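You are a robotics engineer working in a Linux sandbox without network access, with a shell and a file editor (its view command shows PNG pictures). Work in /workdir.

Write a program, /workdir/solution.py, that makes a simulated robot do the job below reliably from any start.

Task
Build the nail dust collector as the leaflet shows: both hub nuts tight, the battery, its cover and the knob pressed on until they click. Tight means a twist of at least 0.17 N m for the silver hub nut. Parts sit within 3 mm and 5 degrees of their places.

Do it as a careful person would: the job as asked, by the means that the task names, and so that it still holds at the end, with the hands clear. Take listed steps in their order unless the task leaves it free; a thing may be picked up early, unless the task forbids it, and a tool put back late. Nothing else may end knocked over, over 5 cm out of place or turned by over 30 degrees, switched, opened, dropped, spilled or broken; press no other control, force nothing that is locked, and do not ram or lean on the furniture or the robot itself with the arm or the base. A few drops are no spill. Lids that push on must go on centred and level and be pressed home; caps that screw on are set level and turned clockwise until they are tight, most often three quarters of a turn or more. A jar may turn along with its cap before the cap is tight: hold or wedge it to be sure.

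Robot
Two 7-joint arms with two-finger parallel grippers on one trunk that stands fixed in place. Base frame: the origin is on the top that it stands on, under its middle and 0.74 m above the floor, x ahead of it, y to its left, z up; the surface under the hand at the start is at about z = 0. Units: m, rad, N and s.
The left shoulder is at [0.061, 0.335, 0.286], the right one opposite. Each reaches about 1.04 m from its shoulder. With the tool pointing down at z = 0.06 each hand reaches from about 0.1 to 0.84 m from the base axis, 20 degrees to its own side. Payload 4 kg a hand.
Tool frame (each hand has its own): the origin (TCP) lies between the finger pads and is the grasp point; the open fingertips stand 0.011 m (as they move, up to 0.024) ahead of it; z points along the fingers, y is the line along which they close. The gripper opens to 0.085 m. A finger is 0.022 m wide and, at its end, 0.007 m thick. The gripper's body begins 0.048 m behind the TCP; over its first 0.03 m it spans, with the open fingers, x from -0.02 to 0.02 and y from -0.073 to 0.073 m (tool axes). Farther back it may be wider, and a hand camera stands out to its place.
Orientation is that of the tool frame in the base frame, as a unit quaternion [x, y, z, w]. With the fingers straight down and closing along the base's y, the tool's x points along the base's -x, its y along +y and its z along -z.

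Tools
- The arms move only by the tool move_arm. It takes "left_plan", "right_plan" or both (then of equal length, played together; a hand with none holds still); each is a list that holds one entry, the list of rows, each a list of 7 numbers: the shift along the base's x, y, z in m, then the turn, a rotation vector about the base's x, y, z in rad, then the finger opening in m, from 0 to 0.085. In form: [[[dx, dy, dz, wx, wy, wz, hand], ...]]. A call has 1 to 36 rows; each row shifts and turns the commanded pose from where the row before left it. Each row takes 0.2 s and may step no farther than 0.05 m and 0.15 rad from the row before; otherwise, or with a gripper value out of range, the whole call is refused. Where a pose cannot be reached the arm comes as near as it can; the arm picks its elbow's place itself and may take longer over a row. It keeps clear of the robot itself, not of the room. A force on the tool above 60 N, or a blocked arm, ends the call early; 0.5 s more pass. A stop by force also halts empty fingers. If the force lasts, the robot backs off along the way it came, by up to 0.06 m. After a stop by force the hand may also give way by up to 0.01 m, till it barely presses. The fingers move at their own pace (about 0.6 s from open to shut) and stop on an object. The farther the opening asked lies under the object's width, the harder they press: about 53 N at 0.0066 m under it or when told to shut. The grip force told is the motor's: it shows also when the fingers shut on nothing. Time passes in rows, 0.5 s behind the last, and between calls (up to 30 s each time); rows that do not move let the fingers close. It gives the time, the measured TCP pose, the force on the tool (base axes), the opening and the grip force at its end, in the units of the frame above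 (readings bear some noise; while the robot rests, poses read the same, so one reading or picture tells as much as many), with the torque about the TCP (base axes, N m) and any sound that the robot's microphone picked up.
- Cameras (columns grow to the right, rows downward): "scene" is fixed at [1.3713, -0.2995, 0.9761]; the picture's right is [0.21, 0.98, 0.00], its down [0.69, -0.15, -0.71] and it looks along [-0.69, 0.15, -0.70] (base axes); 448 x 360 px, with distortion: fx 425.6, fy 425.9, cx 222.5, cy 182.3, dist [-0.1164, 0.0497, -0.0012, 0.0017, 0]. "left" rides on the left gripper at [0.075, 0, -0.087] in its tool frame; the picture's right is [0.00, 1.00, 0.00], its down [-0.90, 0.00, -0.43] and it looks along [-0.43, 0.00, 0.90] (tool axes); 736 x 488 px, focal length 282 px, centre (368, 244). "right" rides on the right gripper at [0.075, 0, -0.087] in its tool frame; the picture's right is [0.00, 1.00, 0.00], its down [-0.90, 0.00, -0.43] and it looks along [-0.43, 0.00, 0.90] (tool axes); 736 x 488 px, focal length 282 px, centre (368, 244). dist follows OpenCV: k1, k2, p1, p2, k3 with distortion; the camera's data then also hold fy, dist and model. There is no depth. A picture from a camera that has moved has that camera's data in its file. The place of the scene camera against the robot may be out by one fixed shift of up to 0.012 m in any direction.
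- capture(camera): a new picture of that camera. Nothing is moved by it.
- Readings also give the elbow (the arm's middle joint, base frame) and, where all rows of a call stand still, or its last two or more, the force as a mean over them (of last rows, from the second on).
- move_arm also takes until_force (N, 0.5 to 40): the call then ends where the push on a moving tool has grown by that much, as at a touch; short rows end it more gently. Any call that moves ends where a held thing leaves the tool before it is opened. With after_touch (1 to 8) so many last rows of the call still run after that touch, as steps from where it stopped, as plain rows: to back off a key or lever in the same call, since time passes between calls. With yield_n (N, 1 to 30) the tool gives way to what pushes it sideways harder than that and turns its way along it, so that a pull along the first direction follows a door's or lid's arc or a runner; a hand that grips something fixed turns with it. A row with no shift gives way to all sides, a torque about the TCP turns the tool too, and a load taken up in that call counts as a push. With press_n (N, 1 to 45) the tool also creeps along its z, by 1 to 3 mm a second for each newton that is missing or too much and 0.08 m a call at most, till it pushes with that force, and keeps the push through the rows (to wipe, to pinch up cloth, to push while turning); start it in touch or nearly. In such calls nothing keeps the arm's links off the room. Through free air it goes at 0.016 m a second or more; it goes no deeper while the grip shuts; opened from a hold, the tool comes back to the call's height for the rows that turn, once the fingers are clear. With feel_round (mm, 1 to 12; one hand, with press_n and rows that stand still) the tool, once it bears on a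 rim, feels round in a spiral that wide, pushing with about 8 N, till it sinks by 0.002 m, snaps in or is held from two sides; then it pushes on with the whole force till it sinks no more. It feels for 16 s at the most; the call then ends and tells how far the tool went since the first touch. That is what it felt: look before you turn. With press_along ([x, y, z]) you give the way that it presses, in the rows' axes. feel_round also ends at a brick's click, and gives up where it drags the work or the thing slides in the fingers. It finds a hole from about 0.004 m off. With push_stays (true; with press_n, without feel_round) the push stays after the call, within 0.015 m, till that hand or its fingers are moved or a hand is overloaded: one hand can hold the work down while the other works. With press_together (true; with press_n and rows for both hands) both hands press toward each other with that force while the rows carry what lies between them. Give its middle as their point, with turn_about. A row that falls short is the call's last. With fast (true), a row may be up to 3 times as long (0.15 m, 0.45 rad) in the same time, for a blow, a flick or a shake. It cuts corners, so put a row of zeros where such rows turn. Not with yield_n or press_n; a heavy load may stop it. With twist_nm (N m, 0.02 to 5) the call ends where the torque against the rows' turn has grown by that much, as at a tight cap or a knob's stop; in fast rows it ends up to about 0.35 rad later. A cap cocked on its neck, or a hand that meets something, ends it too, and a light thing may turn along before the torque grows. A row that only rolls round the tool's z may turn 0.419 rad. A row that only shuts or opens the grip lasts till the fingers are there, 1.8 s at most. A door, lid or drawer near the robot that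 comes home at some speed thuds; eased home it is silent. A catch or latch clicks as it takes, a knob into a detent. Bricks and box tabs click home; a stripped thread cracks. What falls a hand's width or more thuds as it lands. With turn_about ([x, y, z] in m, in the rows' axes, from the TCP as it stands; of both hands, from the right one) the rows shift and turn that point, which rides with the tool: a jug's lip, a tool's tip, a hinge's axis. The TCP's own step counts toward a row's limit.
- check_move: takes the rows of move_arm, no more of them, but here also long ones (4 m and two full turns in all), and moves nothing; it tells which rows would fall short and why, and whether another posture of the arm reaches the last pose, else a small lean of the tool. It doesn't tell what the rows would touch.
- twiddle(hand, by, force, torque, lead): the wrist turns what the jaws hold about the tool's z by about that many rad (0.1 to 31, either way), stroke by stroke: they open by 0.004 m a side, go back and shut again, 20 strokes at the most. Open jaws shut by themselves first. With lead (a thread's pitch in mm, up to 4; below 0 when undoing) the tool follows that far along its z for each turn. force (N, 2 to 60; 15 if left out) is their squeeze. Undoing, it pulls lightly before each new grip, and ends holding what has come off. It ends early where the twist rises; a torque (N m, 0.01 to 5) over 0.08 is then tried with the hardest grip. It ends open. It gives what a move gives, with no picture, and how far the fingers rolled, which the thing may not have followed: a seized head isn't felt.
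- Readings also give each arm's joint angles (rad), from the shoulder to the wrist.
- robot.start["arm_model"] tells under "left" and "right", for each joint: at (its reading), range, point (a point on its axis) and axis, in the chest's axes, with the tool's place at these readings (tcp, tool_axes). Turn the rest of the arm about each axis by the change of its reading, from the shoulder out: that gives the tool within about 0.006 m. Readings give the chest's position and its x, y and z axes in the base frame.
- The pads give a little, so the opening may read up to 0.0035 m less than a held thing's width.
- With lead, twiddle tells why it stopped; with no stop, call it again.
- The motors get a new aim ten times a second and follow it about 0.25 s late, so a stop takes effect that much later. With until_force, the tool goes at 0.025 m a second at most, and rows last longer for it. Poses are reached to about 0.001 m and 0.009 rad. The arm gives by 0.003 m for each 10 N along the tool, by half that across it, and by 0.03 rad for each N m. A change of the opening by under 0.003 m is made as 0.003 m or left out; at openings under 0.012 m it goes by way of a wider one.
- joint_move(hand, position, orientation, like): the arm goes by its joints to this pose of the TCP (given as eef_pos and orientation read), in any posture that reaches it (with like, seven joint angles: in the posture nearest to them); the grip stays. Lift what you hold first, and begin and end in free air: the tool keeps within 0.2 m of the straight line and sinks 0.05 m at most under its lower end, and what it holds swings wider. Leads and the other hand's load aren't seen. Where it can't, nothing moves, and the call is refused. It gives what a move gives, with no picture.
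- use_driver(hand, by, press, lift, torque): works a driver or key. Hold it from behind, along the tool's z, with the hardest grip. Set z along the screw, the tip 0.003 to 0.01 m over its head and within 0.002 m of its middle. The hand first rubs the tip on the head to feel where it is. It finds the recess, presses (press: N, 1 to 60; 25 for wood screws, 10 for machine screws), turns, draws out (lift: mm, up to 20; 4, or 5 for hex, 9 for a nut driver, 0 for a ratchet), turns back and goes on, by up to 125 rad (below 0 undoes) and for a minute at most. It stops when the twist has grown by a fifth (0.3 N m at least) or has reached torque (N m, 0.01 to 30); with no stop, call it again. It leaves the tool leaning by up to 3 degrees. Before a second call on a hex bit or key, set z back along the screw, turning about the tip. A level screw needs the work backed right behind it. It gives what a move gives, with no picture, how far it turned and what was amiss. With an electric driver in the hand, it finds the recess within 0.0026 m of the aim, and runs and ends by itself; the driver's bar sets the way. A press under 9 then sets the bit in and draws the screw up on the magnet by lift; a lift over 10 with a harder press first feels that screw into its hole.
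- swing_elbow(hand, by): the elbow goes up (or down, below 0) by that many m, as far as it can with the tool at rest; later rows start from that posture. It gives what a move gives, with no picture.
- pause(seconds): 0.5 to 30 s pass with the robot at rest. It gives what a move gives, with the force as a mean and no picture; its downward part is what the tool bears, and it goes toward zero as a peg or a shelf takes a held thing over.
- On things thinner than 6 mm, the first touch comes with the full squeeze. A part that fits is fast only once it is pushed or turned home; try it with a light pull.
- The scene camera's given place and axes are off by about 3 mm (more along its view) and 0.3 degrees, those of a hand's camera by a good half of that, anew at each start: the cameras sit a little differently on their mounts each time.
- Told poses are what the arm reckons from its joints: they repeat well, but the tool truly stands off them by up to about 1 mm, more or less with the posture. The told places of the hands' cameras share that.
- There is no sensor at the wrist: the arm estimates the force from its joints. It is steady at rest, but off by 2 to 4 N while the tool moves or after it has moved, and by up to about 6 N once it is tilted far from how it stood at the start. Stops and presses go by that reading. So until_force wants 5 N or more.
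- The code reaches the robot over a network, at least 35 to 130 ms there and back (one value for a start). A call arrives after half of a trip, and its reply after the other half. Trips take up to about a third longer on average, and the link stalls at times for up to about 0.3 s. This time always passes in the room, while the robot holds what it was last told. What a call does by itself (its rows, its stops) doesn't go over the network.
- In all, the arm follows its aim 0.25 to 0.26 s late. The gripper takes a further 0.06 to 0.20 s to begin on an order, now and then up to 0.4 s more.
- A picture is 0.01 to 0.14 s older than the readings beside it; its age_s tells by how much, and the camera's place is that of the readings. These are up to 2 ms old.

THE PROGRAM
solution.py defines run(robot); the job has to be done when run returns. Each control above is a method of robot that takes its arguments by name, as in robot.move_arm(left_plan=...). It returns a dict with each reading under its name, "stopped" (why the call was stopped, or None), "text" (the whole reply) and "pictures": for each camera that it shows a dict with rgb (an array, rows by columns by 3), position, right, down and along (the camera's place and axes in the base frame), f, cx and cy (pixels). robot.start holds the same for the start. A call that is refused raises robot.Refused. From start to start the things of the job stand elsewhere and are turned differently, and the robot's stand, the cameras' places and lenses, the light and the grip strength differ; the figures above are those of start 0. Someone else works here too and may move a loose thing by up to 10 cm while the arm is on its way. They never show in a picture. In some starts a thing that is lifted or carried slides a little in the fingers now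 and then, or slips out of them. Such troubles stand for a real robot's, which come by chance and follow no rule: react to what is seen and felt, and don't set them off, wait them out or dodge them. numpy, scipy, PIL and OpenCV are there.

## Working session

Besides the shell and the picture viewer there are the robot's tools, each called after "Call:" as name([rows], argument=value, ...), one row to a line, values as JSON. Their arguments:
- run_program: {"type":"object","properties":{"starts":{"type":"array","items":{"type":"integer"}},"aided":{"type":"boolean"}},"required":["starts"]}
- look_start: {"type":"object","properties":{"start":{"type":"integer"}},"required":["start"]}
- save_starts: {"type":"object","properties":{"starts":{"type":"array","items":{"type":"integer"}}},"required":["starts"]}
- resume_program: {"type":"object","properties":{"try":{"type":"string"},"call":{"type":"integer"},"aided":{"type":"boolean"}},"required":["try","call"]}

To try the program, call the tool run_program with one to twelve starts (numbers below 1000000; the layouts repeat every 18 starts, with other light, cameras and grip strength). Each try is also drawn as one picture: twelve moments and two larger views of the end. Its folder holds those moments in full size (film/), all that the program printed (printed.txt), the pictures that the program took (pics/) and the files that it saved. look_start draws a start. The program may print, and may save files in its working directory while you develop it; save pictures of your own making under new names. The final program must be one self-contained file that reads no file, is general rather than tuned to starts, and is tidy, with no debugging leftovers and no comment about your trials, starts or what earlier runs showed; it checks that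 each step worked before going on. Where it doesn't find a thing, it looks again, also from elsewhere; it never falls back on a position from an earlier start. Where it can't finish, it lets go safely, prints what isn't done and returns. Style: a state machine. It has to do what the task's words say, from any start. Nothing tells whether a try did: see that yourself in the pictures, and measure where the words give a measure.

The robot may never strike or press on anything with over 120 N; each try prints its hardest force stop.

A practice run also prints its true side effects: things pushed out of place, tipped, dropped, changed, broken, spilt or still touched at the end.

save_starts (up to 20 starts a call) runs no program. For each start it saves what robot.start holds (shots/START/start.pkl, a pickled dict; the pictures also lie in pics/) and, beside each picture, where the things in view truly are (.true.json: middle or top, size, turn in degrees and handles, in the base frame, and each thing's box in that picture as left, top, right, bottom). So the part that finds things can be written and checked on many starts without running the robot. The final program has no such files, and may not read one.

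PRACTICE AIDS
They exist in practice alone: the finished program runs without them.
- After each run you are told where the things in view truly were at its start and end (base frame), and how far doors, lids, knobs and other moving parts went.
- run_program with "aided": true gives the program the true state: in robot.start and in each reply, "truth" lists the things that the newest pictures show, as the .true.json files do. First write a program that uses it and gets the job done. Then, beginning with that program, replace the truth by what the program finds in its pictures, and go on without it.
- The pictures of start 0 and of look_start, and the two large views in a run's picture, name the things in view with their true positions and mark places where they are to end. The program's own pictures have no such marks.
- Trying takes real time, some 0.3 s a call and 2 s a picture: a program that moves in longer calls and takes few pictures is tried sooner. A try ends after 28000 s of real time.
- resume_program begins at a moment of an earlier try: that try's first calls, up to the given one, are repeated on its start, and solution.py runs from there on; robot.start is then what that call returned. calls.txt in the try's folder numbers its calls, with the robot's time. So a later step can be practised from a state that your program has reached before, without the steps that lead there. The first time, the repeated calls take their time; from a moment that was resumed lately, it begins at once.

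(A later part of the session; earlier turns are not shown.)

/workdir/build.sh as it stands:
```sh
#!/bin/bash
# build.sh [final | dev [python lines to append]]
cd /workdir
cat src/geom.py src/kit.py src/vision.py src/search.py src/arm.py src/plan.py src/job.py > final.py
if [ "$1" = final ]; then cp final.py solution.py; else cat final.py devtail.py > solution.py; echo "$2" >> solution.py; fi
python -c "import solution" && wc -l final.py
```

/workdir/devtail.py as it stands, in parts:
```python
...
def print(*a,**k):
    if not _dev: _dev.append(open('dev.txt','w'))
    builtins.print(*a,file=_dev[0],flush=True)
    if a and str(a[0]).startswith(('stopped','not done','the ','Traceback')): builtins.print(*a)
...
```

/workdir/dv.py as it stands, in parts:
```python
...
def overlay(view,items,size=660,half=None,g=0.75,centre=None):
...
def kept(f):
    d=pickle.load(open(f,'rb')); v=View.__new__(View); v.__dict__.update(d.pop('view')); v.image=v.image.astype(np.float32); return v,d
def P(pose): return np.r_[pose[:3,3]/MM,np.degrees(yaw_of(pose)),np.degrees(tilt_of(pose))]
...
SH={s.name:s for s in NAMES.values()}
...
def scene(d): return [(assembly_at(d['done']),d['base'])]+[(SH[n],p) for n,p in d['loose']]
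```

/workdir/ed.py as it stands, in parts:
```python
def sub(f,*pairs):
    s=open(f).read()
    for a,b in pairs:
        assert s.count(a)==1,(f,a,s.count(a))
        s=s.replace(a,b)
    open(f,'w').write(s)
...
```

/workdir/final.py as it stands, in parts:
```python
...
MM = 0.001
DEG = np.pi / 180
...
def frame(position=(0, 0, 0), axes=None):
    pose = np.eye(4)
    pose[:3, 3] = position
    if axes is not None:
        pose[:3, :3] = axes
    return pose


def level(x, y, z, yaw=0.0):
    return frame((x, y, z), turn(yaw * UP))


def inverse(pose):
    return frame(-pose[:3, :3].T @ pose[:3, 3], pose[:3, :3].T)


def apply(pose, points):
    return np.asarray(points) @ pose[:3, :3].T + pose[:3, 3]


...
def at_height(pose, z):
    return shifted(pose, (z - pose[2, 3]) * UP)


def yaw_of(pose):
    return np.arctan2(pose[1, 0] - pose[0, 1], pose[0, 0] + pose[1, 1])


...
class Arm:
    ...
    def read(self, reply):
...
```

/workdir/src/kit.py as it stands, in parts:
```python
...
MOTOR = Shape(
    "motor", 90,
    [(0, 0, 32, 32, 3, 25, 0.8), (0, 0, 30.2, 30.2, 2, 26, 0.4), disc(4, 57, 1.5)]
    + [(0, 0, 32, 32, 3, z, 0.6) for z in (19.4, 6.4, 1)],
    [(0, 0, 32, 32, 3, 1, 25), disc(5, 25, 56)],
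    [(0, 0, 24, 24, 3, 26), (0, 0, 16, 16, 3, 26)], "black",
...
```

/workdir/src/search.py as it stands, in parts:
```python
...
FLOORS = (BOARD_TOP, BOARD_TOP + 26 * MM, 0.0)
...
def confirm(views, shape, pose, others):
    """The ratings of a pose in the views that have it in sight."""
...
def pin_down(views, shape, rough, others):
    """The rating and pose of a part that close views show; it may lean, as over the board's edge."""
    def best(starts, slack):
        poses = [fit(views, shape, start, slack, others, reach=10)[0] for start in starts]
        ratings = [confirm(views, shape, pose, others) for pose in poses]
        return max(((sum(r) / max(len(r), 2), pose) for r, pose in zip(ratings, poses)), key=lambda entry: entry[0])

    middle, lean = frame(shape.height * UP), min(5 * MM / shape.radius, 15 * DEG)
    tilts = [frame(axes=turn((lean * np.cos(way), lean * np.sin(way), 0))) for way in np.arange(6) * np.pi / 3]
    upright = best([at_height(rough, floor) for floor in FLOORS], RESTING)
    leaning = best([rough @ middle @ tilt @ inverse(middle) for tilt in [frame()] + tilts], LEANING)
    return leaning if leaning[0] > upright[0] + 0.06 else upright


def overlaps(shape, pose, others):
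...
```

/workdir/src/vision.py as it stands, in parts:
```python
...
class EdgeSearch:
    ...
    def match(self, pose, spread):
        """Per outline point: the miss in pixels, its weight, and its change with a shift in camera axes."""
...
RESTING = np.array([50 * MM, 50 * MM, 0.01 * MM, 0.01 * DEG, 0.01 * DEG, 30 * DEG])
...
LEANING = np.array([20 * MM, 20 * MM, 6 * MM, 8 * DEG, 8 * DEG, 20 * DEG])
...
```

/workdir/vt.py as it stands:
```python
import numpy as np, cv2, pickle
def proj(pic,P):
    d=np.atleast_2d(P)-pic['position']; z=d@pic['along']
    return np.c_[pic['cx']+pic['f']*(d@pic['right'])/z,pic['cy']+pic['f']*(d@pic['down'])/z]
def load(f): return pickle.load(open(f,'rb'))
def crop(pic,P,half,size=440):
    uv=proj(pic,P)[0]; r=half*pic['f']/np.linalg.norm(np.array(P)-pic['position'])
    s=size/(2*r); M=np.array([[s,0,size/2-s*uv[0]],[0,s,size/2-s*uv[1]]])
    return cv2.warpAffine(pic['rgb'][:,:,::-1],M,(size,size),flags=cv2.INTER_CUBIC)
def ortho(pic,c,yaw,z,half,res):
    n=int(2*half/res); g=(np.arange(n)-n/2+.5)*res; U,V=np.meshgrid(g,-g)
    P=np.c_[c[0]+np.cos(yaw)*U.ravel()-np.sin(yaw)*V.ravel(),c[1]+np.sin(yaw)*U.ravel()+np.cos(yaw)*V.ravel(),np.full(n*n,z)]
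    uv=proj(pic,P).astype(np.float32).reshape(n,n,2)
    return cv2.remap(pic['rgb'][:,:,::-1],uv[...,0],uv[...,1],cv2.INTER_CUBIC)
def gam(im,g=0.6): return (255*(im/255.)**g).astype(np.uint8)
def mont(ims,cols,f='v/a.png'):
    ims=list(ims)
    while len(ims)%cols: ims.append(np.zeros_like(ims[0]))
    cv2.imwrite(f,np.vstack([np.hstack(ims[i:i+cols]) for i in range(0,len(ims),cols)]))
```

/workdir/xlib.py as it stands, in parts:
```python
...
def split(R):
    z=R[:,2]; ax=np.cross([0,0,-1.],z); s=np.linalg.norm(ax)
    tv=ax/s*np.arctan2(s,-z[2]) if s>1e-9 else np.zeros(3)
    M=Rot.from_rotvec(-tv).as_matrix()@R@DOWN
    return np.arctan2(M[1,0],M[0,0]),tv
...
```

```bash
cd /workdir && cat devtail.py ed.py && cat t11.py t12.py margins.py
```

```text
# ================================================================ development tail
import pickle, time, os, traceback
np.set_printoptions(precision=2, suppress=True, linewidth=170)
SHAPES = {s.name: s for s in [BASE] + [st.shape for st in STEPS]}
def P(pose): return np.r_[pose[:3,3]/MM, np.degrees(yaw_of(pose)), np.degrees(tilt_of(pose))]
import builtins
_dev=[]
def print(*a,**k):
    if not _dev: _dev.append(open('dev.txt','w'))
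    builtins.print(*a,file=_dev[0],flush=True)
    if a and str(a[0]).startswith(('stopped','not done','the ','Traceback')): builtins.print(*a)
class Spy:
    def __init__(s, r, n=0): s.r=r; s.start=r.start; s.n=n; s.Refused=r.Refused; s.log=open('log.txt','w'); s.idle='none'; s.t=0
    def __getattr__(s, k):
        f=getattr(s.r,k)
        def g(**kw):
            s.n+=1
            s.log.write(f"--- {s.n} {k} { {a:(b if 'plan' not in a else (len(b[0]),np.round(np.sum(b[0],0)[:6],4).tolist(),round(b[0][-1][6],4))) for a,b in kw.items()} }\n")
            r=f(**kw); s.last=r; s.t=r.get('time_s',s.t)
            s.log.write('\n'.join(l for l in r['text'].split('\n') if not l.startswith((s.idle,'chest')) and 'elbow' not in l and 'allow' not in l)+'\n'); s.log.flush()
            for l in r['text'].split('\n'):
                if not l.startswith(('left','right','chest','time_s','taken','strokes','stops so far')) and 'changed by as much as was asked' not in l: print('      !',s.n,l[:170])
            return r
        return g
_depth=[0]
def _quiet(f):
    def g(*a,**k):
        _depth[0]+=1
        try: return f(*a,**k)
        finally: _depth[0]-=1
    return g
_fit,_detect,_look,_lower=fit,_quiet(detect),Arm.look,Arm.lower
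def fit(views,shape,pose,*a,**k):
    p,s=_fit(views,shape,pose,*a,**k)
    if not _depth[0]: print('    fit',shape.name,round(s,2),P(inverse(pose)@p))
    return p,s
_find_held=_quiet(find_held)
def find_held(view,shape,last):
    h,s=_find_held(view,shape,last); d=h@inverse(last); print('    held',round(s,2),'slid',(apply(d,PADS[:3,3])-PADS[:3,3])/MM,np.degrees(rotvec_of(d[:3,:3]))); return h,s
_pin=_quiet(pin_down)
def pin_down(views,shape,rough,others):
    r,p=_pin(views,shape,rough,others); print('    pin',shape.name,len(views),round(r,2),P(rough),P(p)); return r,p
_rate=rate
def rate(view,shape,pose,others=()):
    r=_rate(view,shape,pose,others)
    if not _depth[0]: print('    rate',shape.name,round(r,2))
    return r
_confirm=_quiet(confirm)
def confirm(views,shape,pose,others):
    r=_confirm(views,shape,pose,others)
    if not _depth[0] and r and min(r)<.6: print('    confirm',shape.name,np.array(r),P(pose))
    return r
def detect(views,shape,floor,*a,**k):
    t=time.time(); F=_detect(views,shape,floor,*a,**k)
    print('    detect',shape.name,floor,round(time.time()-t,1),'s',[(round(float(r),2),*np.round(P(p)[[0,1,3]]).astype(int).tolist()) for r,p in F[:4]]); return F
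def look(self):
    v=_look(self); n=self.robot.n; print('    look',n)
    d=dict(v.__dict__); d['image']=v.image.astype(np.uint8)
    j=JOB[0]; pickle.dump(dict(view=d,state=STATE[0],done=j.done,base=j.base,held=j.held,bias=j.bias,part=j.part and (j.part[0].name,j.part[1]),loose=[(s.name,p) for s,p in j.loose],truth=self.robot.last.get('truth')),open(f'v{n:04d}.pkl','wb'))
    return v
def lower(self,goal,*a,**k):
    r=_lower(self,goal,*a,**k); print('    lower',round(r/MM,1),self.force,(self.tool[:2,3]-goal[:2,3])/MM); return r
Arm.look,Arm.lower=look,lower
JOB,STATE=[None],[None]
def _save(j,name):
    d={k:v for k,v in j.__dict__.items() if k not in ('robot','arms','arm','assembly','loose','part','grasp','first_views')}
    d.update(arms=[{a:b for a,b in arm.__dict__.items() if a!='robot'} for arm in j.arms],arm=j.arm and j.arms.index(j.arm),loose=[(s.name,p) for s,p in j.loose],part=j.part and (j.part[0].name,j.part[1]),grasp=j.grasp and j.grasp.__dict__,state=name,n=j.robot.n)
    pickle.dump(d,open(f's{j.robot.n:04d}.pkl','wb'))
def _load(robot,f):
    d=pickle.load(open(f,'rb')); j=Job.__new__(Job); j.__dict__.update(d); j.robot=Spy(robot,d['n']); j.first_views=[]; j.arms=[]
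    for a in d['arms']:
        arm=Arm.__new__(Arm); arm.__dict__.update(a); arm.robot=j.robot; j.arms.append(arm)
    j.arm=j.arms[d['arm']]; j.loose=[(SHAPES[n],p) for n,p in d['loose']]; j.assembly=BASE
    for st in STEPS[:j.done]: j.assembly=j.assembly.with_part(st.shape,st.seat,st.weight)
    if d['part']: j.part=next((t for t in j.loose if np.array_equal(t[1],d['part'][1])),(SHAPES[d['part'][0]],d['part'][1]))
    if d['grasp']: j.grasp=Grasp.__new__(Grasp); j.grasp.__dict__.update(d['grasp'])
    return j,getattr(j,d['state'])
RESUME,UNTIL=None,99
def run(robot):
    T0=time.time()
    if RESUME: job,state=_load(robot,RESUME); job.visits[state.__name__]-=1
    else: job=Job(Spy(robot)); state=job.find_base
    JOB[0]=job
    def wrapped(state):
        def g():
            STATE[0]=state.__name__
            if job.arm: job.robot.idle='left' if job.arm.side=='right' else 'right'
            print(f'== {job.done} {state.__name__} call {job.robot.n} t {job.robot.t} real {time.time()-T0:.0f}',flush=True); _save(job,state.__name__)
            if job.done>=UNTIL: return None
            n=state(); return n and wrapped(n)
        g.__name__=state.__name__; return g
    try: job.run(wrapped(state))
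    except Exception: print(traceback.format_exc())
    builtins.print('done',job.done,'real',round(time.time()-T0))
DROP={}
_rng=np.random.default_rng(); _dropped=set(); _carry=Job.carry; _play=Arm.play; _left=[None]
def play(self,steps,**k):
    if _left[0] is None or len(steps)<_left[0]:
        if _left[0] is not None: _left[0]-=len(steps)
        return _play(self,steps,**k)
    n,_left[0]=_left[0],None; wide=min(self.width+.008,OPEN)
    rows=[[*map(float,s),float(self.opening if i<n-1 else wide)] for i,s in enumerate(steps[:n+2])]
    self.read(self.robot.move_arm(**{self.side+'_plan':[rows[:36]]})); self.opening=wide; _play(self,[STILL]*3); return False
def carry(self):
    sh=self.step.shape
    if self.done not in _dropped and _rng.random()<DROP.get(sh.name,DROP.get('',0)):
        goal=self.tool_at(self.step.entry+HOVER); h,via=plan_carry(self.arm,sh,self.held,goal,self.board,self.things())
        total=int((h-self.arm.tool[2,3])/.015+1)+len(self.arm.way_to(at_height(goal,self.arm.tool[2,3]),.025,[at_height(frame(c),self.arm.tool[2,3])[:3,3] for c in via]))-1
        _left[0]=int(_rng.integers(2,total+1)); print('    DROP',sh.name,_left[0],'of',total)
    _dropped.add(self.done); r=_carry(self); _left[0]=None
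    if r.__name__=='recover': print('    LEFT',sh.name,P(inverse(self.base)@self.arm.tool@self.held))
    return r
Job.carry,Arm.play=carry,play
def sub(f,*pairs):
    s=open(f).read()
    for a,b in pairs:
        assert s.count(a)==1,(f,a,s.count(a))
        s=s.replace(a,b)
    open(f,'w').write(s)
def between(f,a,b,new):
    s=open(f).read(); assert s.count(a)==1,(f,a,s.count(a)); i=s.index(a); j=s.index(b,i+1) if b else len(s)
    open(f,'w').write(s[:i]+new+s[j:])
# rating ingredients for true and false poses of the colourless parts
exec(open('dv.py').read())
import sys
def ingr(v,sh,p,O):
    face=apply(p,sh.face); seen=v.sees(face,O); S=EdgeSearch(v,sh,p,O,2.5)
    if seen.mean()<.5 or len(S.points)<8: return None
    rgb=v.sample(v.project(face[seen])[0][None])[0]; m=None
    if sh.mark is not None and v.sees(apply(p,sh.mark),O).all(): m=v.sample(v.project(apply(p,sh.mark))[0][None])[0].mean(1)
    return dict(sup=S.support(p)/S.weights.sum(),rgb=rgb,mark=m)
out=[]
for run in sys.argv[2:]:
    files=sorted(glob.glob(run+'/v*.pkl')); first=None
    for f in files:
        d=pickle.load(open(f,'rb'))
        if d['state']=='approach': first=d; break
    if first is None: continue
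    for f in files:
        v,d=kept(f)
        if d['state']=='survey' and d['done']==0 and not d['loose']: d=first; kind='far'
        elif d['state']=='approach' and d['done']<8: kind='side'
        elif d['state']=='inspect' and d['done'] in(0,1,4,5,7):
            st=STEPS[d['done']]; T=scene(d)
            for k,dz in (('seat',0),('seat-high',-.012)):
                seat=st.place(d['base'],d['base'],(st.stop if st.finish else st.seat[2])+dz); O=T if not dz else T[1:]
                p=fit([v],st.shape,seat,SEATED,O,reach=3)[0]; i=ingr(v,st.shape,p,O)
                if i: out.append((st.shape.name,k,i,f))
            continue
        elif d['state']=='align' and d['done'] in (3,6): 
            n=d['done']+1; st=STEPS[n]; T=scene(d); seat=st.place(d['base'],d['base'],st.stop); i=ingr(v,st.shape,fit([v],st.shape,seat,SEATED,T,reach=3)[0],T)
            continue
        else: continue
        T=scene(d)
        for t in [t for t in T[1:] if t[0] in (NUT,MOTOR,KNOB) and tilt_of(t[1])<.01]:
            O=[o for o in T if o is not t]; sh,p=t
            if sight(v,sh,p,O)<=.6: continue
            k='near' if kind=='side' and gap_between(p,v.tool)<.035 and sh is STEPS[d['done']].shape else kind
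            p,s=fit([v],sh,p,others=O,reach=3); i=ingr(v,sh,p,O)
            if i and s>.3: out.append((sh.name,k,i,f))
        if kind=='far':
            for sh in (NUT,MOTOR,KNOB):
                O=[o for o in T if o[0] is BASE or o[0].radius>.05]
                for fl in FLOORS[:2]:
                    for rough in candidates(v,sh,fl,.2,O):
                        p=fit([v],sh,rough,others=O,reach=4)[0]
                        ray=apply(p,sh.height*UP)-v.camera[:3,3]; ray/=np.linalg.norm(ray)
                        if any(o[0] is sh and np.linalg.norm(np.cross(ray,apply(o[1],sh.height*UP)-v.camera[:3,3]))<.02 for o in T) or (inverse(d['base'])@p)[1,3]>.14 or overlaps(sh,p,O): continue
                        i=ingr(v,sh,p,O)
                        if i: out.append((sh.name,'false',i,f))
pickle.dump(out,open(sys.argv[1],'wb'))
exec(open('dv.py').read())
import collections
D=pickle.load(open('v/i1.pkl','rb'))+pickle.load(open('v/i2.pkl','rb'))
def rating(n,i,mode):
    sh=SH[n]; b=i['rgb'].mean(1); shade=np.median(b); m=has_colour(i['rgb'],sh.colour)
    if mode=='uni': m&=np.abs(b-shade)<15+.2*shade
    if mode=='smooth': m&=np.abs(b-np.roll(b,1))<8+.1*shade
    r=i['sup']*min(1,m.mean()/.7)
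    if i['mark'] is not None: r*=np.clip(np.percentile(np.abs(i['mark']-shade),75)/25,.4,1)
    return r
G=collections.defaultdict(list)
for n,k,i,f in D: G[n,k].append(i)
for (n,k),l in sorted(G.items()):
    q=[50,99,100] if k in('false','seat-high') else [0,2,10,50]
    print(f'{n:8s}{k:10s}{len(l):5d}',*[f"{m} {np.percentile([rating(n,i,m) for i in l],q)}" for m in('uni','smooth','none')])
import glob,re,collections,sys,numpy as np
np.set_printoptions(precision=2,suppress=True)
R=collections.defaultdict(list)
for f in sorted(g for a in sys.argv[1:] for g in glob.glob(f'runs/{a}_start*/dev.txt')):
    st=None; cur=None
    def flush():
        if cur:
            for k,v in cur.items(): R[k].append(max(v))
    for l in open(f):
        if l.startswith('=='): flush(); cur={}; st=l.split()[2]
        elif l.strip().startswith('look'): flush(); cur={}
        m=re.match(r'\s+(rate|fit|held) ([a-z ]*?) ?([\d.]+)',l)
        if m and st in('approach','pick','align','inspect') and not (m[1]=='fit' and st in('approach','inspect') and m[2]!='base'): cur.setdefault((st,m[1],m[2]),[]).append(float(m[3]))
for k,v in sorted(R.items()): print(k,len(v),np.sort(v)[:6],round(np.median(v),2))
```

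```bash
cd /workdir && cat tum.py t15.py dv.py; nproc
```

```text
def spread_over_cap(limit, spacing):
    """Tilts up to a limit, as rotation vectors, that lean the vertical in evenly spaced directions."""
    count = int(2 * np.pi * (1 - np.cos(limit)) / spacing ** 2) + 1
    tilts, ways = np.arccos(np.linspace(1, np.cos(limit), count)), np.arange(count) * np.pi * (3 - np.sqrt(5))
    return tilts[:, None] * np.c_[np.cos(ways), np.sin(ways), np.zeros(count)]


EDGE_WAYS = turn(spread_over_cap(85 * DEG, 28 * DEG)) @ UP


def edge_directions(image):
    """Per pixel: the cosine and sine of twice an edge's direction, times how distinct it is."""
    gx, gy = (cv2.Sobel(image, -1, *order, scale=1 / 8) for order in ((1, 0), (0, 1)))
    scale = 1 / ((gx * gx + gy * gy).mean(2) + 5.0 ** 2)
    return (gy * gy - gx * gx).mean(2) * scale, -2 * (gx * gy).mean(2) * scale


def evidence(views, shape, cells, step, others):
    """For cells in space: how far the views agree on an edge along each of EDGE_WAYS, and on the shape's colour."""
    total, count = np.zeros((len(EDGE_WAYS) + 1, len(cells)), np.float32), np.zeros(len(cells), np.float32)
    for view in views:
        pixels, local = view.project(cells)
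        free = np.pad(free_pixels(view, (), 0)[1:-1, 1:-1], 1)
        u, v = np.clip(np.rint(pixels), 0, np.array(free.shape[::-1]) - 1).astype(int).T
        seen = np.flatnonzero(free[v, u] * (local[:, 2] > 0.02))
        u, v, rays = u[seen], v[seen], (local[seen, :2] / local[seen, 2:]).astype(np.float32)
        cos2, sin2 = edge_directions(view.image)
        size = max(1, round(BLUR * step * view.focal / view.camera[2, 3]))
        maps = np.array([cv2.dilate(cos2 * np.cos(k * np.pi / 6) + sin2 * np.sin(k * np.pi / 6), np.ones((size, size), np.uint8))
                         for k in range(12)], np.float32)
        maps -= MEAN*maps.mean(0)
        maps *= SOFT+(1-SOFT)*free_pixels(view, others[:1], FLOORS[1]) * free_pixels(view, others[1:], 0)
        for layer, way in zip(total, (EDGE_WAYS @ view.camera[:3, :3]).astype(np.float32)):
            du, dv = (way[:2] - way[2] * rays).T
            layer[seen] += maps[np.rint(np.arctan2(dv, du) * 12 / np.pi).astype(int) % 12, v, u]
        total[-1, seen] += has_colour(view.image, shape.colour)[v, u]
        count[seen] += 1
    return total / np.maximum(count, 2)
LOW=.2; SOFT=1; SUP=0; CUT=18; C0=1; DBG=[]; BLUR=1.3; MEAN=.5

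def tumbled(views, shape, point, span, others):
    """Rough poses of a shape that lies in any way and at any height near a point, the best first."""
    step = np.clip(shape.radius / 7, 2 * MM, 6 * MM)
    size = np.hypot(shape.radius, shape.top / 2)
    pad = int(size / step) + 1
    corner = np.r_[point[:2] - span, 0]
    inner = (np.array([2 * span, 2 * span, 0.11]) / step).astype(int)
    cells = corner + step * (np.indices(inner + 2 * pad).reshape(3, -1).T - pad)
    volume = evidence(views, shape, cells, step, others)
    centres = corner + step * np.indices(inner).reshape(3, -1).T
    room = centres[:, 2]
    for other, pose in others:
        x, y, z = apply(inverse(pose), centres).T
        for block in other.solids:
            room = np.minimum(room, np.maximum(rounded_distance(x, y, block), z - block[6]))
    plausible = ((room > LOW*min(shape.radius,shape.top)) & (room < size + BOARD_TOP)).reshape(inner)
    volume = np.rint(100 * volume).astype(np.int16).reshape(-1, *(inner + 2 * pad))

    def summed(layers, points):
        total = np.zeros(inner, np.int16)
        for layer, (i, j, k) in zip(layers, np.rint(points / step).astype(int) + pad):
            total += volume[layer, i:i + inner[0], j:j + inner[1], k:k + inner[2]]
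        return total / np.float32(100 * len(points))

    found, spacing = [], 2 * step / size
    for tilt in spread_over_cap((100 if shape.radius < 30 * MM else 45) * DEG, spacing):
        for yaw in np.arange(0, max(shape.period, 1e-3), spacing):
            axes = turn(tilt) @ turn(yaw * UP)
            points, tangents, weights = shape.edges(0.25 * axes[2] + shape.middle)
            picks = np.searchsorted(np.cumsum(weights), np.linspace(0.01, 0.99, 50) * weights.sum())
            face = (shape.face[::len(shape.face) // 8] - shape.middle) @ axes.T
            points, tangents = (points[picks] - shape.middle) @ axes.T, tangents[picks] @ axes.T
            ways, alike = np.abs(tangents @ EDGE_WAYS.T).argmax(1), np.abs(tangents @ np.linalg.svd(tangents)[2][0])
            halves = np.split(alike.argsort(), [CUT])
            score = np.minimum(*(summed(ways[half], points[half]) for half in halves))
            score *= plausible * (C0 + summed([-1] * len(face), face))
            cell = np.array(np.unravel_index(score.argmax(), inner))
            found.append((score.max(), frame(corner + step * cell, axes) @ frame(-shape.middle)))
    poses = []; DBG[:]=[found]
    for sc, pose in sorted(found, key=lambda entry: -entry[0]):
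        if len(poses) < 20 and not any(is_near(shape.turned_like(pose, other), other, 4 * step, 1.6 * spacing) for other in poses):
            poses.append(pose)
    return poses
exec(open('dv.py').read()); exec(open('tum.py').read())
import time,sys
ONLY=None; FAR=.36
exec(' '.join(sys.argv[1:]))
cases=[(25,IMPELLER,(0.476,-0.125,0.056)),(26,MOTOR,(0.578,0.001,0.035)),(28,MOTOR,(0.385,-0.023,0.024)),(29,NUT,(0.558,-0.089,0.033)),(30,NUT,(0.574,-0.096,0.032)),(31,SHROUD,(0.727,0.116,0.068)),(33,IMPELLER,(0.479,-0.036,0.053)),(35,IMPELLER,(0.499,0.125,0.065)),(38,NUT,(0.617,0.142,0.067))]
FIRST={25:722,26:281,28:78,29:173,30:215,31:576,33:129,35:236,38:263}
ims=[]; BASE2=assembly_at(4); BASE2.solids=BASE2.solids.copy(); BASE2.solids[[0,len(BASE.solids)-1],6]=.012
for s,sh,p in cases:
    if ONLY and s not in ONLY: continue
    V=[]; d0=None
    for f in sorted(glob.glob(f'runs/016_start{s}/v*.pkl')):
        if int(f[-8:-4])<FIRST[s]: continue
        v,d=kept(f)
        if d['state']!='survey': break
        d0=d0 or d
        if v.camera[2,3]>.265 and np.linalg.norm(v.camera[:3,3]-p)<FAR and all(np.linalg.norm(v.camera[:3,3]-w.camera[:3,3])>.01 for w in V): V.append(v)
    O=[o for o in scene(d0) if np.linalg.norm(apply(o[1],o[0].middle)-p)>.012 or o[0] is not sh]
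    if s in(29,30): O[0]=(BASE2,O[0][1])
    if s==38: O=[o for o in O]
    t=time.time(); R=tumbled(V,sh,np.add(p,(.03,-.02,0)),.12,O); t1=time.time()-t
    err=lambda q:round(np.linalg.norm(apply(q,sh.middle)-p)*1e3)
    F=[fit(V,sh,q,LEANING,O,reach=6,pivot=frame(sh.middle))[0] for q in R]; r=[sum(c)/max(len(c),2) for c in (confirm(V,sh,q,O) for q in F)]; k=int(np.argmax(r))
    print(s,sh.name,len(V),f'{t1:.1f}s {time.time()-t-t1:.1f}s',[err(q) for q in R[:10]],'best',k,round(r[k],2),err(F[k]),round(np.degrees(tilt_of(F[k]))),'false',round(max([a for a,q in zip(r,F) if err(q)>12],default=0),2),flush=True)
    L=sorted(DBG[0],key=lambda e:-e[0]); print('   top',round(L[0][0],3),'true',[(i,round(float(a),3)) for i,(a,q) in enumerate(L) if err(q)<6][:2])
    for q in [F[k]]+R[:4]:
        v=min(V,key=lambda v:np.linalg.norm(v.middle(.03)-q[:3,3])); ims.append(overlay(v,[(sh,q,O)],220))
mont(ims,5)
import pickle,glob,json
from vt import mont,gam
exec(open('src/geom.py').read()); exec(open('src/kit.py').read()); exec(open('src/vision.py').read()); exec(open('src/search.py').read())
np.set_printoptions(precision=2,suppress=True,linewidth=160)
_a=np.radians(25.48)
MOUNT0=frame([0.075,0,-0.0875],np.array([[0,1,0],[-np.cos(_a),0,-np.sin(_a)],[-np.sin(_a),0,np.cos(_a)]]).T)
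def oldview(f,off=(-1.35e-3,-.3e-3,.25e-3),mount=MOUNT0):
    d=pickle.load(open(f,'rb')); p=d['pic']
    Rc=Rotation.from_matrix(np.array([p['right'],p['down'],p['along']]).T).as_matrix()
    return View(p,frame(p['position']-off,Rc)@inverse(MOUNT0),mount,d['last']['right_gripper_width'])
def overlay(view,items,size=660,half=None,g=0.75,centre=None):
    pts=[]
    for shape,pose,*o in items:
        s=EdgeSearch(view,shape,pose,o[0] if o else (),3)
        if len(s.points): pts.append(s.pixels)
    allp=np.vstack(pts) if pts else np.array([[0,0],[736,488.]])
    ref=pts[0] if pts else allp
    lo,hi=ref.min(0),ref.max(0); c=(lo+hi)/2; r=(hi-lo).max()/2+12
    if half: r=half
    if centre is not None: c=np.array(centre,float)
    k=size/2/r; M=np.array([[k,0,size/2-k*c[0]],[0,k,size/2-k*c[1]]])
    im=gam(cv2.warpAffine(np.clip(view.image[:,:,::-1],0,255).astype(np.uint8),M,(size,size),flags=cv2.INTER_CUBIC),g)
    for p in allp@M[:,:2].T+M[:,2]: cv2.circle(im,(int(round(p[0]*16)),int(round(p[1]*16))),17,(0,0,255),-1,cv2.LINE_AA,4)
    return im
def orthov(view,pose,z,half,size=660,g=0.75,grid=5):
    res=2*half/size; a=(np.arange(size)-size/2+.5)*res; U,V=np.meshgrid(a,-a)
    uv=view.project(apply(pose,np.c_[U.ravel(),V.ravel(),np.full(size*size,z)]))[0].reshape(size,size,2)
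    im=gam(np.clip(view.sample(uv)[:,:,::-1],0,255).astype(np.uint8),g)
    for m in np.arange(-200,200,grid):
        x=int(round(size/2+m*MM/res-.5))
        if 0<=x<size:
            L=10 if m%(2*grid)==0 else 5
            cv2.line(im,(x,0),(x,L),(0,0,255)); cv2.line(im,(0,x),(L,x),(0,0,255))
            if L==10: cv2.putText(im,str(m),(x-8,22),0,.33,(0,0,255)); cv2.putText(im,str(-m),(12,x+3),0,.33,(0,0,255))
    return im
def newview(f,mount=MOUNT0,h='right'):
    d=pickle.load(open(f,'rb')); l=d['last']
    return View(d['pic'],frame(l[h+'_eef_pos'],Rotation.from_quat(l[h+'_orientation']).as_matrix()),mount,l[h+'_gripper_width'])
class S_: pass
def mk(outl,blocks,h,sp=2):
    s=S_(); P=[rounded_outline(*np.array(o[:6],float)*MM,sp*MM) for o in outl]
    s.points=np.vstack([p[0] for p in P]); s.tangents=np.vstack([p[1] for p in P]); s.weights=np.ones(len(s.points))
    s.ids=np.concatenate([np.full(len(p[0]),i) for i,p in enumerate(P)])
    s.blocks=np.array(blocks,float).reshape(-1,7)*MM; s.height=h*MM; s.outl=outl; return s
def refine(views,poses,shape,free,spread=0.6):
    """per outline: solve cx,cy,w,d,z"""
    out=[]
    S=[EdgeSearch(v,shape,p,(),3) for v,p in zip(views,poses)]
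    for j,o in enumerate(shape.outl):
        A=[];b=[];W=[]
        for s,p in zip(S,poses):
            if not len(s.points): continue
            miss,w,slope,local=s.match(p,spread); m=shape.ids[s.index]==j
            own=(slope@(s.view.camera[:3,:3].T@p[:3,:3]))[m]*MM; q=s.points[m]/MM-(o[0],o[1],0)
            if o[2]==o[3]==2*o[4]:
                A.append(np.c_[own[:,:2],(own[:,:2]*q[:,:2]).sum(1)/o[2],0*q[:,0],own[:,2]])
            else: A.append(np.c_[own[:,:2],own[:,0]*np.sign(q[:,0])/2,own[:,1]*np.sign(q[:,1])/2,own[:,2]])
            b.append(miss[m]);W.append(w[m])
        A=np.vstack(A);b=np.concatenate(b);W=np.concatenate(W)
        f=np.array([c in free[j] for c in 'xywdz']); A=A*f
        d=np.linalg.solve(A.T@(A*W[:,None])+np.eye(5),A.T@(W*b))
        n=list(o); circ=o[2]==o[3]==2*o[4]
        n[0]+=d[0];n[1]+=d[1];n[2]+=d[2];n[3]+=d[3];n[5]+=d[4]
        if circ: n[3]=n[2];n[4]=n[2]/2
        out.append((tuple(n),W.mean() if len(W) else 0,len(W)))
    return out
NAMES={'dust collector base':BASE,'fan motor':MOTOR,'fan impeller':IMPELLER,'silver hub nut':NUT,'orange battery pack':BATTERY,'speed knob':KNOB,'battery cover':COVER,'fan shroud':SHROUD,'pleated dust filter':FILTER,'steel grille':GRILLE,'wrist rest':REST}
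def startview(s,h):
    d=pickle.load(open(f'shots/{s}/start.pkl','rb'))
    return View(d['pictures'][h],frame(d[h+'_eef_pos'],Rotation.from_quat(d[h+'_orientation']).as_matrix()),MOUNT0,0.085)
def truth(s):
    T={}
    for c in ('scene','left','right'):
        for t in json.load(open(f'shots/{s}/pics/000_{c}.true.json'))['things']:
            if t['name'] in NAMES: T[t['name'],tuple(t['centre'])]=(NAMES[t['name']],level(*t['centre'][:2],.008,t['yaw']*DEG))
    return list(T.values())
exec(open('src/arm.py').read()); exec(open('src/plan.py').read())
def kept(f):
    d=pickle.load(open(f,'rb')); v=View.__new__(View); v.__dict__.update(d.pop('view')); v.image=v.image.astype(np.float32); return v,d
def P(pose): return np.r_[pose[:3,3]/MM,np.degrees(yaw_of(pose)),np.degrees(tilt_of(pose))]
def zoom(view,point,half,size=440,g=0.7):
    c=view.project(np.array([point]))[0][0]; k=size/2/half
    M=np.array([[k,0,size/2-k*c[0]],[0,k,size/2-k*c[1]]])
    return gam(cv2.warpAffine(np.clip(view.image[:,:,::-1],0,255).astype(np.uint8),M,(size,size),flags=cv2.INTER_CUBIC),g)
SH={s.name:s for s in NAMES.values()}
def assembly_at(n):
    a=BASE
    for st in STEPS[:n]: a=a.with_part(st.shape,st.seat,st.weight)
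    return a
def scene(d): return [(assembly_at(d['done']),d['base'])]+[(SH[n],p) for n,p in d['loose']]
2
```

```bash
cd /workdir && grep -n -B12 -A3 "pin motor" runs/018_start45/dev.txt | cut -c1-200 | head -60; grep -h "pin " runs/018_start*/dev.txt | cut -c1-170 | head -50
```

```text
32-    detect knob 0.008 7.0 s [(0.76, 430, 66, 0), (0.76, 430, 66, 0), (0.76, 430, 66, 0), (0.45, 423, -392, 0)]
33-    detect hub nut 0.008 6.8 s [(0.82, 529, -25, 0), (0.82, 527, -26, 0), (0.82, 529, -26, 0), (0.82, 527, -26, 0)]
34-    lower -0.0 [-1.7 -0.2  0.9] [-0.03 -0.85]
35-    look 42
36-    lower -0.2 [-0.4  0.2  1.8] [-0.31 -0.65]
37-    look 47
38-    lower -0.3 [-0.7  0.6  2.1] [ 0.26 -0.04]
39-    look 52
40-    pin battery cover 3 0.71 [472.97 104.06   8.   136.29   0.  ] [473.31 104.28   8.   136.34   0.  ]
41-    look 56
42-    look 59
43-    look 62
44:    pin motor 3 0.58 [372.78 180.72   8.    52.14   0.  ] [372.86 180.11   8.    52.48   0.  ]
45-    look 65
46-    look 68
47-    look 71
48:    pin motor 3 0.58 [315.12 235.92   8.    37.71   0.  ] [315.25 235.79   8.    36.81   0.  ]
49-    lower 0.4 [-0.9  1.6  0.8] [0.35 0.69]
50-    look 75
51-    lower -0.4 [-1.5 -0.6  0.7] [-0.04 -0.23]
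--
61-    look 104
62-    look 107
63-    look 110
64-    look 113
65-    look 116
66-    confirm wrist rest [0.66 0.69 0.54 0.71] [ 584.73 -185.54    8.    136.36    0.  ]
67-    detect motor 0.008 5.8 s [(0.66, 373, 180, 52), (0.66, 373, 180, 50), (0.47, 374, 181, 52), (0.38, 239, -143, 42)]
68-    detect motor 0.034 9.5 s [(0.4, 315, -257, 24), (0.33, 242, 52, 40), (0.32, 646, -154, 47), (0.32, 245, 56, 47)]
69-    detect motor 0.0 5.1 s [(0.41, 376, 181, 54), (0.4, 371, 177, 49), (0.37, 369, 179, 52), (0.37, 234, -146, 43)]
70-    look 119
71-    look 122
72-    look 125
73:    pin motor 3 0.58 [372.88 179.55   8.    51.71   0.  ] [372.94 179.98   8.    52.57   0.  ]
74-    look 128
75-    look 131
76-    look 134
77:    pin motor 3 0.43 [ 238.98 -143.      8.     42.34    0.  ] [ 227.6  -156.78    8.38   46.53   19.8 ]
78-    lower 0.1 [-0.4 -0.8 -0.7] [-0.12 -0.5 ]
79-    look 138
80-    lower -0.2 [-0.7 -0.1 -0.3] [-0.21 -0.46]
81-    look 142
82-    lower 0.3 [-1.3  0.2  1.1] [ 0.23 -0.08]
83-    look 146
84:    pin motor 3 0.62 [365.72 187.16  -0.    56.21   0.  ] [371.49 178.91   8.05  52.54   5.58]
85-== 0 approach call 146 t 259.1 real 314
86-    lower -0.6 [-1.3 -0.9  0.6] [-0.38  0.14]
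87-    look 150
--
146-    detect motor 0.008 0.3 s [(0.53, 373, 180, 53)]
147-== 0 survey call 214 t 340.5 real 413
148-    look 218
149-    look 221
150-    confirm hub nut [0.   0.81] [483.75  15.35   8.    -0.     0.  ]
151-    confirm motor [0.59 0.61] [315.25 235.79   8.    36.81   0.  ]
152-    detect motor 0.008 1.0 s [(0.6, 374, 180, 54), (0.6, 373, 180, 53)]
153-    detect motor 0.034 1.1 s [(0.41, 182, 84, 47), (0.38, 225, 43, 46), (0.3, 158, 106, 46), (0.28, 195, 121, 47)]
154-    detect motor 0.0 1.0 s [(0.52, 375, 178, 53), (0.49, 370, 181, 54)]
155-    look 224
156-    look 227
    pin battery cover 3 0.76 [579.48  71.2    8.   134.85   0.  ] [579.13  71.06   8.   134.91   0.  ]
    pin motor 3 0.68 [388.26 244.74   8.    72.77   0.  ] [388.16 244.66   8.    73.31   0.  ]
    pin battery 3 0.74 [603.9  -21.72   8.   132.22   0.  ] [603.96 -21.89   8.   132.17   0.  ]
    pin motor 3 0.64 [485.21 139.45   8.    50.18   0.  ] [485.42 139.65   8.    50.2    0.  ]
    pin battery cover 3 0.73 [583.01  61.05   8.   134.24   0.  ] [583.18  60.58   8.   134.18   0.  ]
    pin motor 3 0.64 [429.31 197.75   8.    34.96   0.  ] [429.82 197.16   8.    35.68   0.  ]
    pin motor 3 0.61 [504.66 131.91   8.    36.73   0.  ] [504.52 132.57   8.    36.83   0.  ]
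    pin motor 3 0.74 [230.52 289.71   8.    29.4    0.  ] [235.93 291.53   5.68  28.39  17.49]
    pin motor 3 0.62 [522.67 243.5    8.    46.06   0.  ] [520.61 243.53   0.    47.87   0.  ]
    pin motor 3 0.63 [522.94 243.6    8.    46.31   0.  ] [522.92 243.21   8.    45.83   0.  ]
    pin motor 3 0.65 [421.42 177.9    8.    38.81   0.  ] [421.01 177.78   8.    38.42   0.  ]
    pin impeller 3 0.84 [292.45 159.68   8.    -0.     0.  ] [290.02 160.98   7.02   0.53  10.72]
    pin battery cover 3 0.71 [472.97 104.06   8.   136.29   0.  ] [473.31 104.28   8.   136.34   0.  ]
    pin motor 3 0.58 [372.78 180.72   8.    52.14   0.  ] [372.86 180.11   8.    52.48   0.  ]
    pin motor 3 0.58 [315.12 235.92   8.    37.71   0.  ] [315.25 235.79   8.    36.81   0.  ]
    pin impeller 3 0.75 [196.19 194.88   8.     0.     0.  ] [195.09 196.61   8.47   0.66  13.13]
    pin motor 3 0.58 [372.88 179.55   8.    51.71   0.  ] [372.94 179.98   8.    52.57   0.  ]
    pin motor 3 0.43 [ 238.98 -143.      8.     42.34    0.  ] [ 227.6  -156.78    8.38   46.53   19.8 ]
    pin motor 3 0.62 [365.72 187.16  -0.    56.21   0.  ] [371.49 178.91   8.05  52.54   5.58]
    pin motor 3 0.59 [373.56 179.63   8.    53.76   0.  ] [372.71 180.18   8.    53.18   0.  ]
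    pin battery 3 0.74 [538.91 -29.75   8.   131.95   0.  ] [539.   -29.5    8.   131.87   0.  ]
    pin motor 3 0.11 [477.46 134.83   8.    51.87   0.  ] [478.59 135.28  34.    42.35   0.  ]
    pin battery cover 3 0.74 [577.6   58.4    8.   135.61   0.  ] [576.93  57.81   8.   135.69   0.  ]
    pin motor 3 0.6 [420.2  190.67   8.    36.72   0.  ] [420.06 190.56   8.    36.69   0.  ]
    pin motor 3 0.11 [466.36 119.79   8.    57.45   0.  ] [465.78 120.05   8.    63.29   0.  ]
    pin motor 3 0.18 [694.52 -55.09   8.    54.33   0.  ] [695.34 -54.43   8.    46.06   0.  ]
    pin motor 3 0.65 [533.7  114.02   8.    56.52   0.  ] [533.78 113.86   8.    53.61   0.  ]
    pin battery 3 0.7 [657.36 -27.63   8.   137.07   0.  ] [657.52 -27.66   8.   136.86   0.  ]
    pin filter 3 0.84 [334.5  -33.34   8.   136.32   0.  ] [334.3  -33.03   8.   136.3    0.  ]
    pin motor 3 0.68 [437.82 193.09   8.    35.67   0.  ] [437.31 193.03   8.    36.1    0.  ]
    pin wrist rest 3 0.84 [ 698.03 -233.67    8.    135.91    0.  ] [ 697.85 -233.39    8.    135.87    0.  ]
    pin knob 3 0.83 [ 662.47 -249.41    8.      0.      0.  ] [ 662.37 -249.35    8.     -0.      0.  ]
    pin battery cover 3 0.73 [595.06  65.34   8.   135.6    0.  ] [594.35  64.99   8.   135.64   0.  ]
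    pin motor 3 0.62 [494.98 142.04   8.    51.22   0.  ] [494.39 141.39   8.    51.18   0.  ]
    pin motor 3 0.62 [396.63 237.64   8.     1.58   0.  ] [396.92 237.81   8.     1.82   0.  ]
    pin hub nut 3 0.83 [622.55 -22.53   8.    -0.     0.  ] [622.58 -22.18   8.    -0.     0.  ]
```

```bash
cd /workdir && python - <<'E'
from ed import *
sub('src/search.py',("""    upright = best([at_height(rough, floor) for floor in FLOORS], RESTING)
    leaning = best([rough @ middle @ tilt @ inverse(middle) for tilt in [frame()] + tilts], LEANING)
""","""    leaning = best([rough @ middle @ tilt @ inverse(middle) for tilt in [frame()] + tilts], LEANING)
    upright = best([level(*apply(start, shape.middle)[:2], floor, yaw_of(start))
                    for start in (rough, leaning[1]) for floor in FLOORS], RESTING)
"""))
E
cat > t17.py <<'E'
# replay pin_down cases
exec(open('dv.py').read())
import sys,re
for run in sys.argv[1:]:
    looks=[]
    for l in open(run+'/dev.txt'):
        m=re.match(r'\s+look (\d+)',l)
        if m: looks.append(int(m[1]))
        m=re.match(r'\s+pin ([a-z ]+) (\d) ([\d.]+) \[(.*?)\] \[(.*?)\]',l)
        if m and int(m[2]):
            K=[kept(f'{run}/v{n:04d}.pkl') for n in looks[-int(m[2]):]]
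            a=np.array(m[4].split(),float); b=np.array(m[5].split(),float)
            r,p=pin_down([v for v,_ in K],SH[m[1]],level(*a[:3]*MM,a[3]*DEG),scene(K[-1][1]))
            print(run[-2:],m[1],m[3],round(r,2),b,P(p)-b,flush=True)
E
python t17.py runs/018_start*
```

```text
40 battery cover 0.76 0.76 [579.13  71.06   8.   134.91   0.  ] [ 0.   -0.    0.   -0.01  0.  ]
40 motor 0.68 0.76 [388.16 244.66   8.    73.31   0.  ] [-0.04  0.01  0.   -0.04  0.  ]
40 battery 0.74 0.74 [603.96 -21.89   8.   132.17   0.  ] [ 0.   -0.01  0.   -0.01  0.  ]
41 motor 0.64 0.71 [485.42 139.65   8.    50.2    0.  ] [-0.02  0.01  0.   -0.02  0.  ]
41 battery cover 0.73 0.73 [583.18  60.58   8.   134.18   0.  ] [-0.    0.    0.   -0.01  0.  ]
41 motor 0.64 0.72 [429.82 197.16   8.    35.68   0.  ] [-0.03  0.02  0.    0.02  0.  ]
41 motor 0.61 0.68 [504.52 132.57   8.    36.83   0.  ] [-0.07  0.01  0.   -0.1   0.  ]
42 motor 0.74 0.83 [235.93 291.53   5.68  28.39  17.49] [ 0.01 -0.01 -0.08 -0.05  0.11]
42 motor 0.62 0.7 [520.61 243.53   0.    47.87   0.  ] [ 0.22 -0.18  0.   -0.3   0.  ]
42 motor 0.63 0.71 [522.92 243.21   8.    45.83   0.  ] [-0.02  0.01  0.    0.01  0.  ]
43 motor 0.65 0.74 [421.01 177.78   8.    38.42   0.  ] [-0.04  0.01  0.    0.    0.  ]
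43 impeller 0.84 0.84 [290.02 160.98   7.02   0.53  10.72] [ 0.    0.    0.    0.   -0.01]
45 battery cover 0.71 0.71 [473.31 104.28   8.   136.34   0.  ] [ 0.01 -0.    0.   -0.01  0.  ]
45 motor 0.58 0.65 [372.86 180.11   8.    52.48   0.  ] [-0.05  0.03  0.    0.05  0.  ]
45 motor 0.58 0.65 [315.25 235.79   8.    36.81   0.  ] [-0.01 -0.    0.   -0.15  0.  ]
45 impeller 0.75 0.75 [195.09 196.61   8.47   0.66  13.13] [ 0.01  0.01  0.01 -0.    0.  ]
45 motor 0.58 0.65 [372.94 179.98   8.    52.57   0.  ] [-0.03  0.06  0.    0.03  0.  ]
45 motor 0.43 0.51 [ 227.6  -156.78    8.38   46.53   19.8 ] [ 1.15 -2.41 -4.    0.17  0.23]
45 motor 0.62 0.67 [371.49 178.91   8.05  52.54   5.58] [ 1.63  1.22 -0.05 -0.03 -5.58]
45 motor 0.59 0.65 [372.71 180.18   8.    53.18   0.  ] [-0.06  0.03  0.   -0.13  0.  ]
45 battery 0.74 0.74 [539.   -29.5    8.   131.87   0.  ] [ 0.    0.01  0.   -0.01  0.  ]
46 motor 0.11 0.12 [478.59 135.28  34.    42.35   0.  ] [-0.03  0.02 -0.   -0.02  0.  ]
46 battery cover 0.74 0.74 [576.93  57.81   8.   135.69   0.  ] [-0. -0.  0. -0.  0.]
46 motor 0.6 0.67 [420.06 190.56   8.    36.69   0.  ] [-0.03  0.07  0.   -0.01  0.  ]
46 motor 0.11 0.12 [465.78 120.05   8.    63.29   0.  ] [ 0.02  0.   -0.    0.13  0.  ]
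46 motor 0.18 0.21 [695.34 -54.43   8.    46.06   0.  ] [ 0.37  0.44 -0.    0.33  0.  ]
46 motor 0.65 0.72 [533.78 113.86   8.    53.61   0.  ] [-0.08  0.04  0.   -0.14  0.  ]
46 battery 0.7 0.7 [657.52 -27.66   8.   136.86   0.  ] [ 0. -0.  0. -0.  0.]
46 filter 0.84 0.84 [334.3  -33.03   8.   136.3    0.  ] [-0.  0.  0.  0.  0.]
48 motor 0.68 0.76 [437.31 193.03   8.    36.1    0.  ] [-0.06  0.01  0.    0.07  0.  ]
48 wrist rest 0.84 0.84 [ 697.85 -233.39    8.    135.87    0.  ] [-0.    0.   -0.   -0.01  0.  ]
50 knob 0.83 0.82 [ 662.37 -249.35    8.     -0.      0.  ] [ 0.   -0.    0.   -0.01  0.  ]
51 battery cover 0.73 0.73 [594.35  64.99   8.   135.64   0.  ] [-0.01 -0.01  0.   -0.01  0.  ]
51 motor 0.62 0.69 [494.39 141.39   8.    51.18   0.  ] [-0.02  0.05  0.   -0.02  0.  ]
51 motor 0.62 0.7 [396.92 237.81   8.     1.82   0.  ] [-0.05 -0.01  0.    0.03  0.  ]
51 hub nut 0.83 0.83 [622.58 -22.18   8.    -0.     0.  ] [0.01 0.01 0.   0.   0.  ]
```

```bash
cd /workdir && cat > t18.py <<'E'
exec(open('dv.py').read())
ims=[]
K=[kept(f'runs/018_start45/v{n:04d}.pkl') for n in (128,131,134)]
O=scene(K[-1][1]); r,p=pin_down([v for v,_ in K],MOTOR,level(.23898,-.143,.008,42.34*DEG),O)
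print(r,P(p),confirm([v for v,_ in K],MOTOR,p,O))
for v,_ in K: ims.append(overlay(v,[(MOTOR,p,O)],300,half=70))
mont(ims,3)
E
python t18.py
```

```text
0.5129886022382372 [ 228.75 -159.19    4.38   46.7    20.03] [np.float64(0.4714426143251709), np.float64(0.563728444820262), np.float64(0.5037947475692788)]
```

View /workdir/v/a.png

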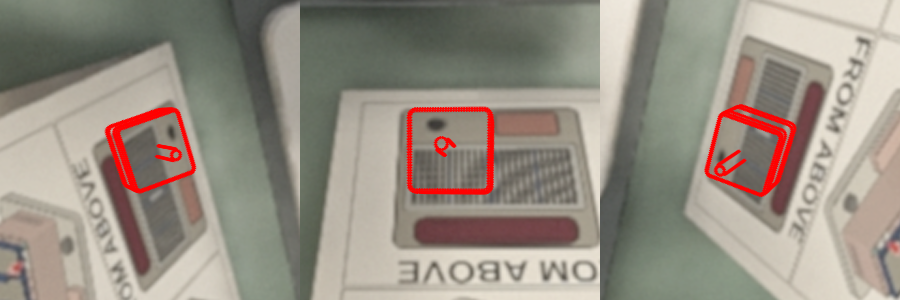

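```bash
cd /workdir && ./build.sh dev ""
```

```text
1345 final.py
```

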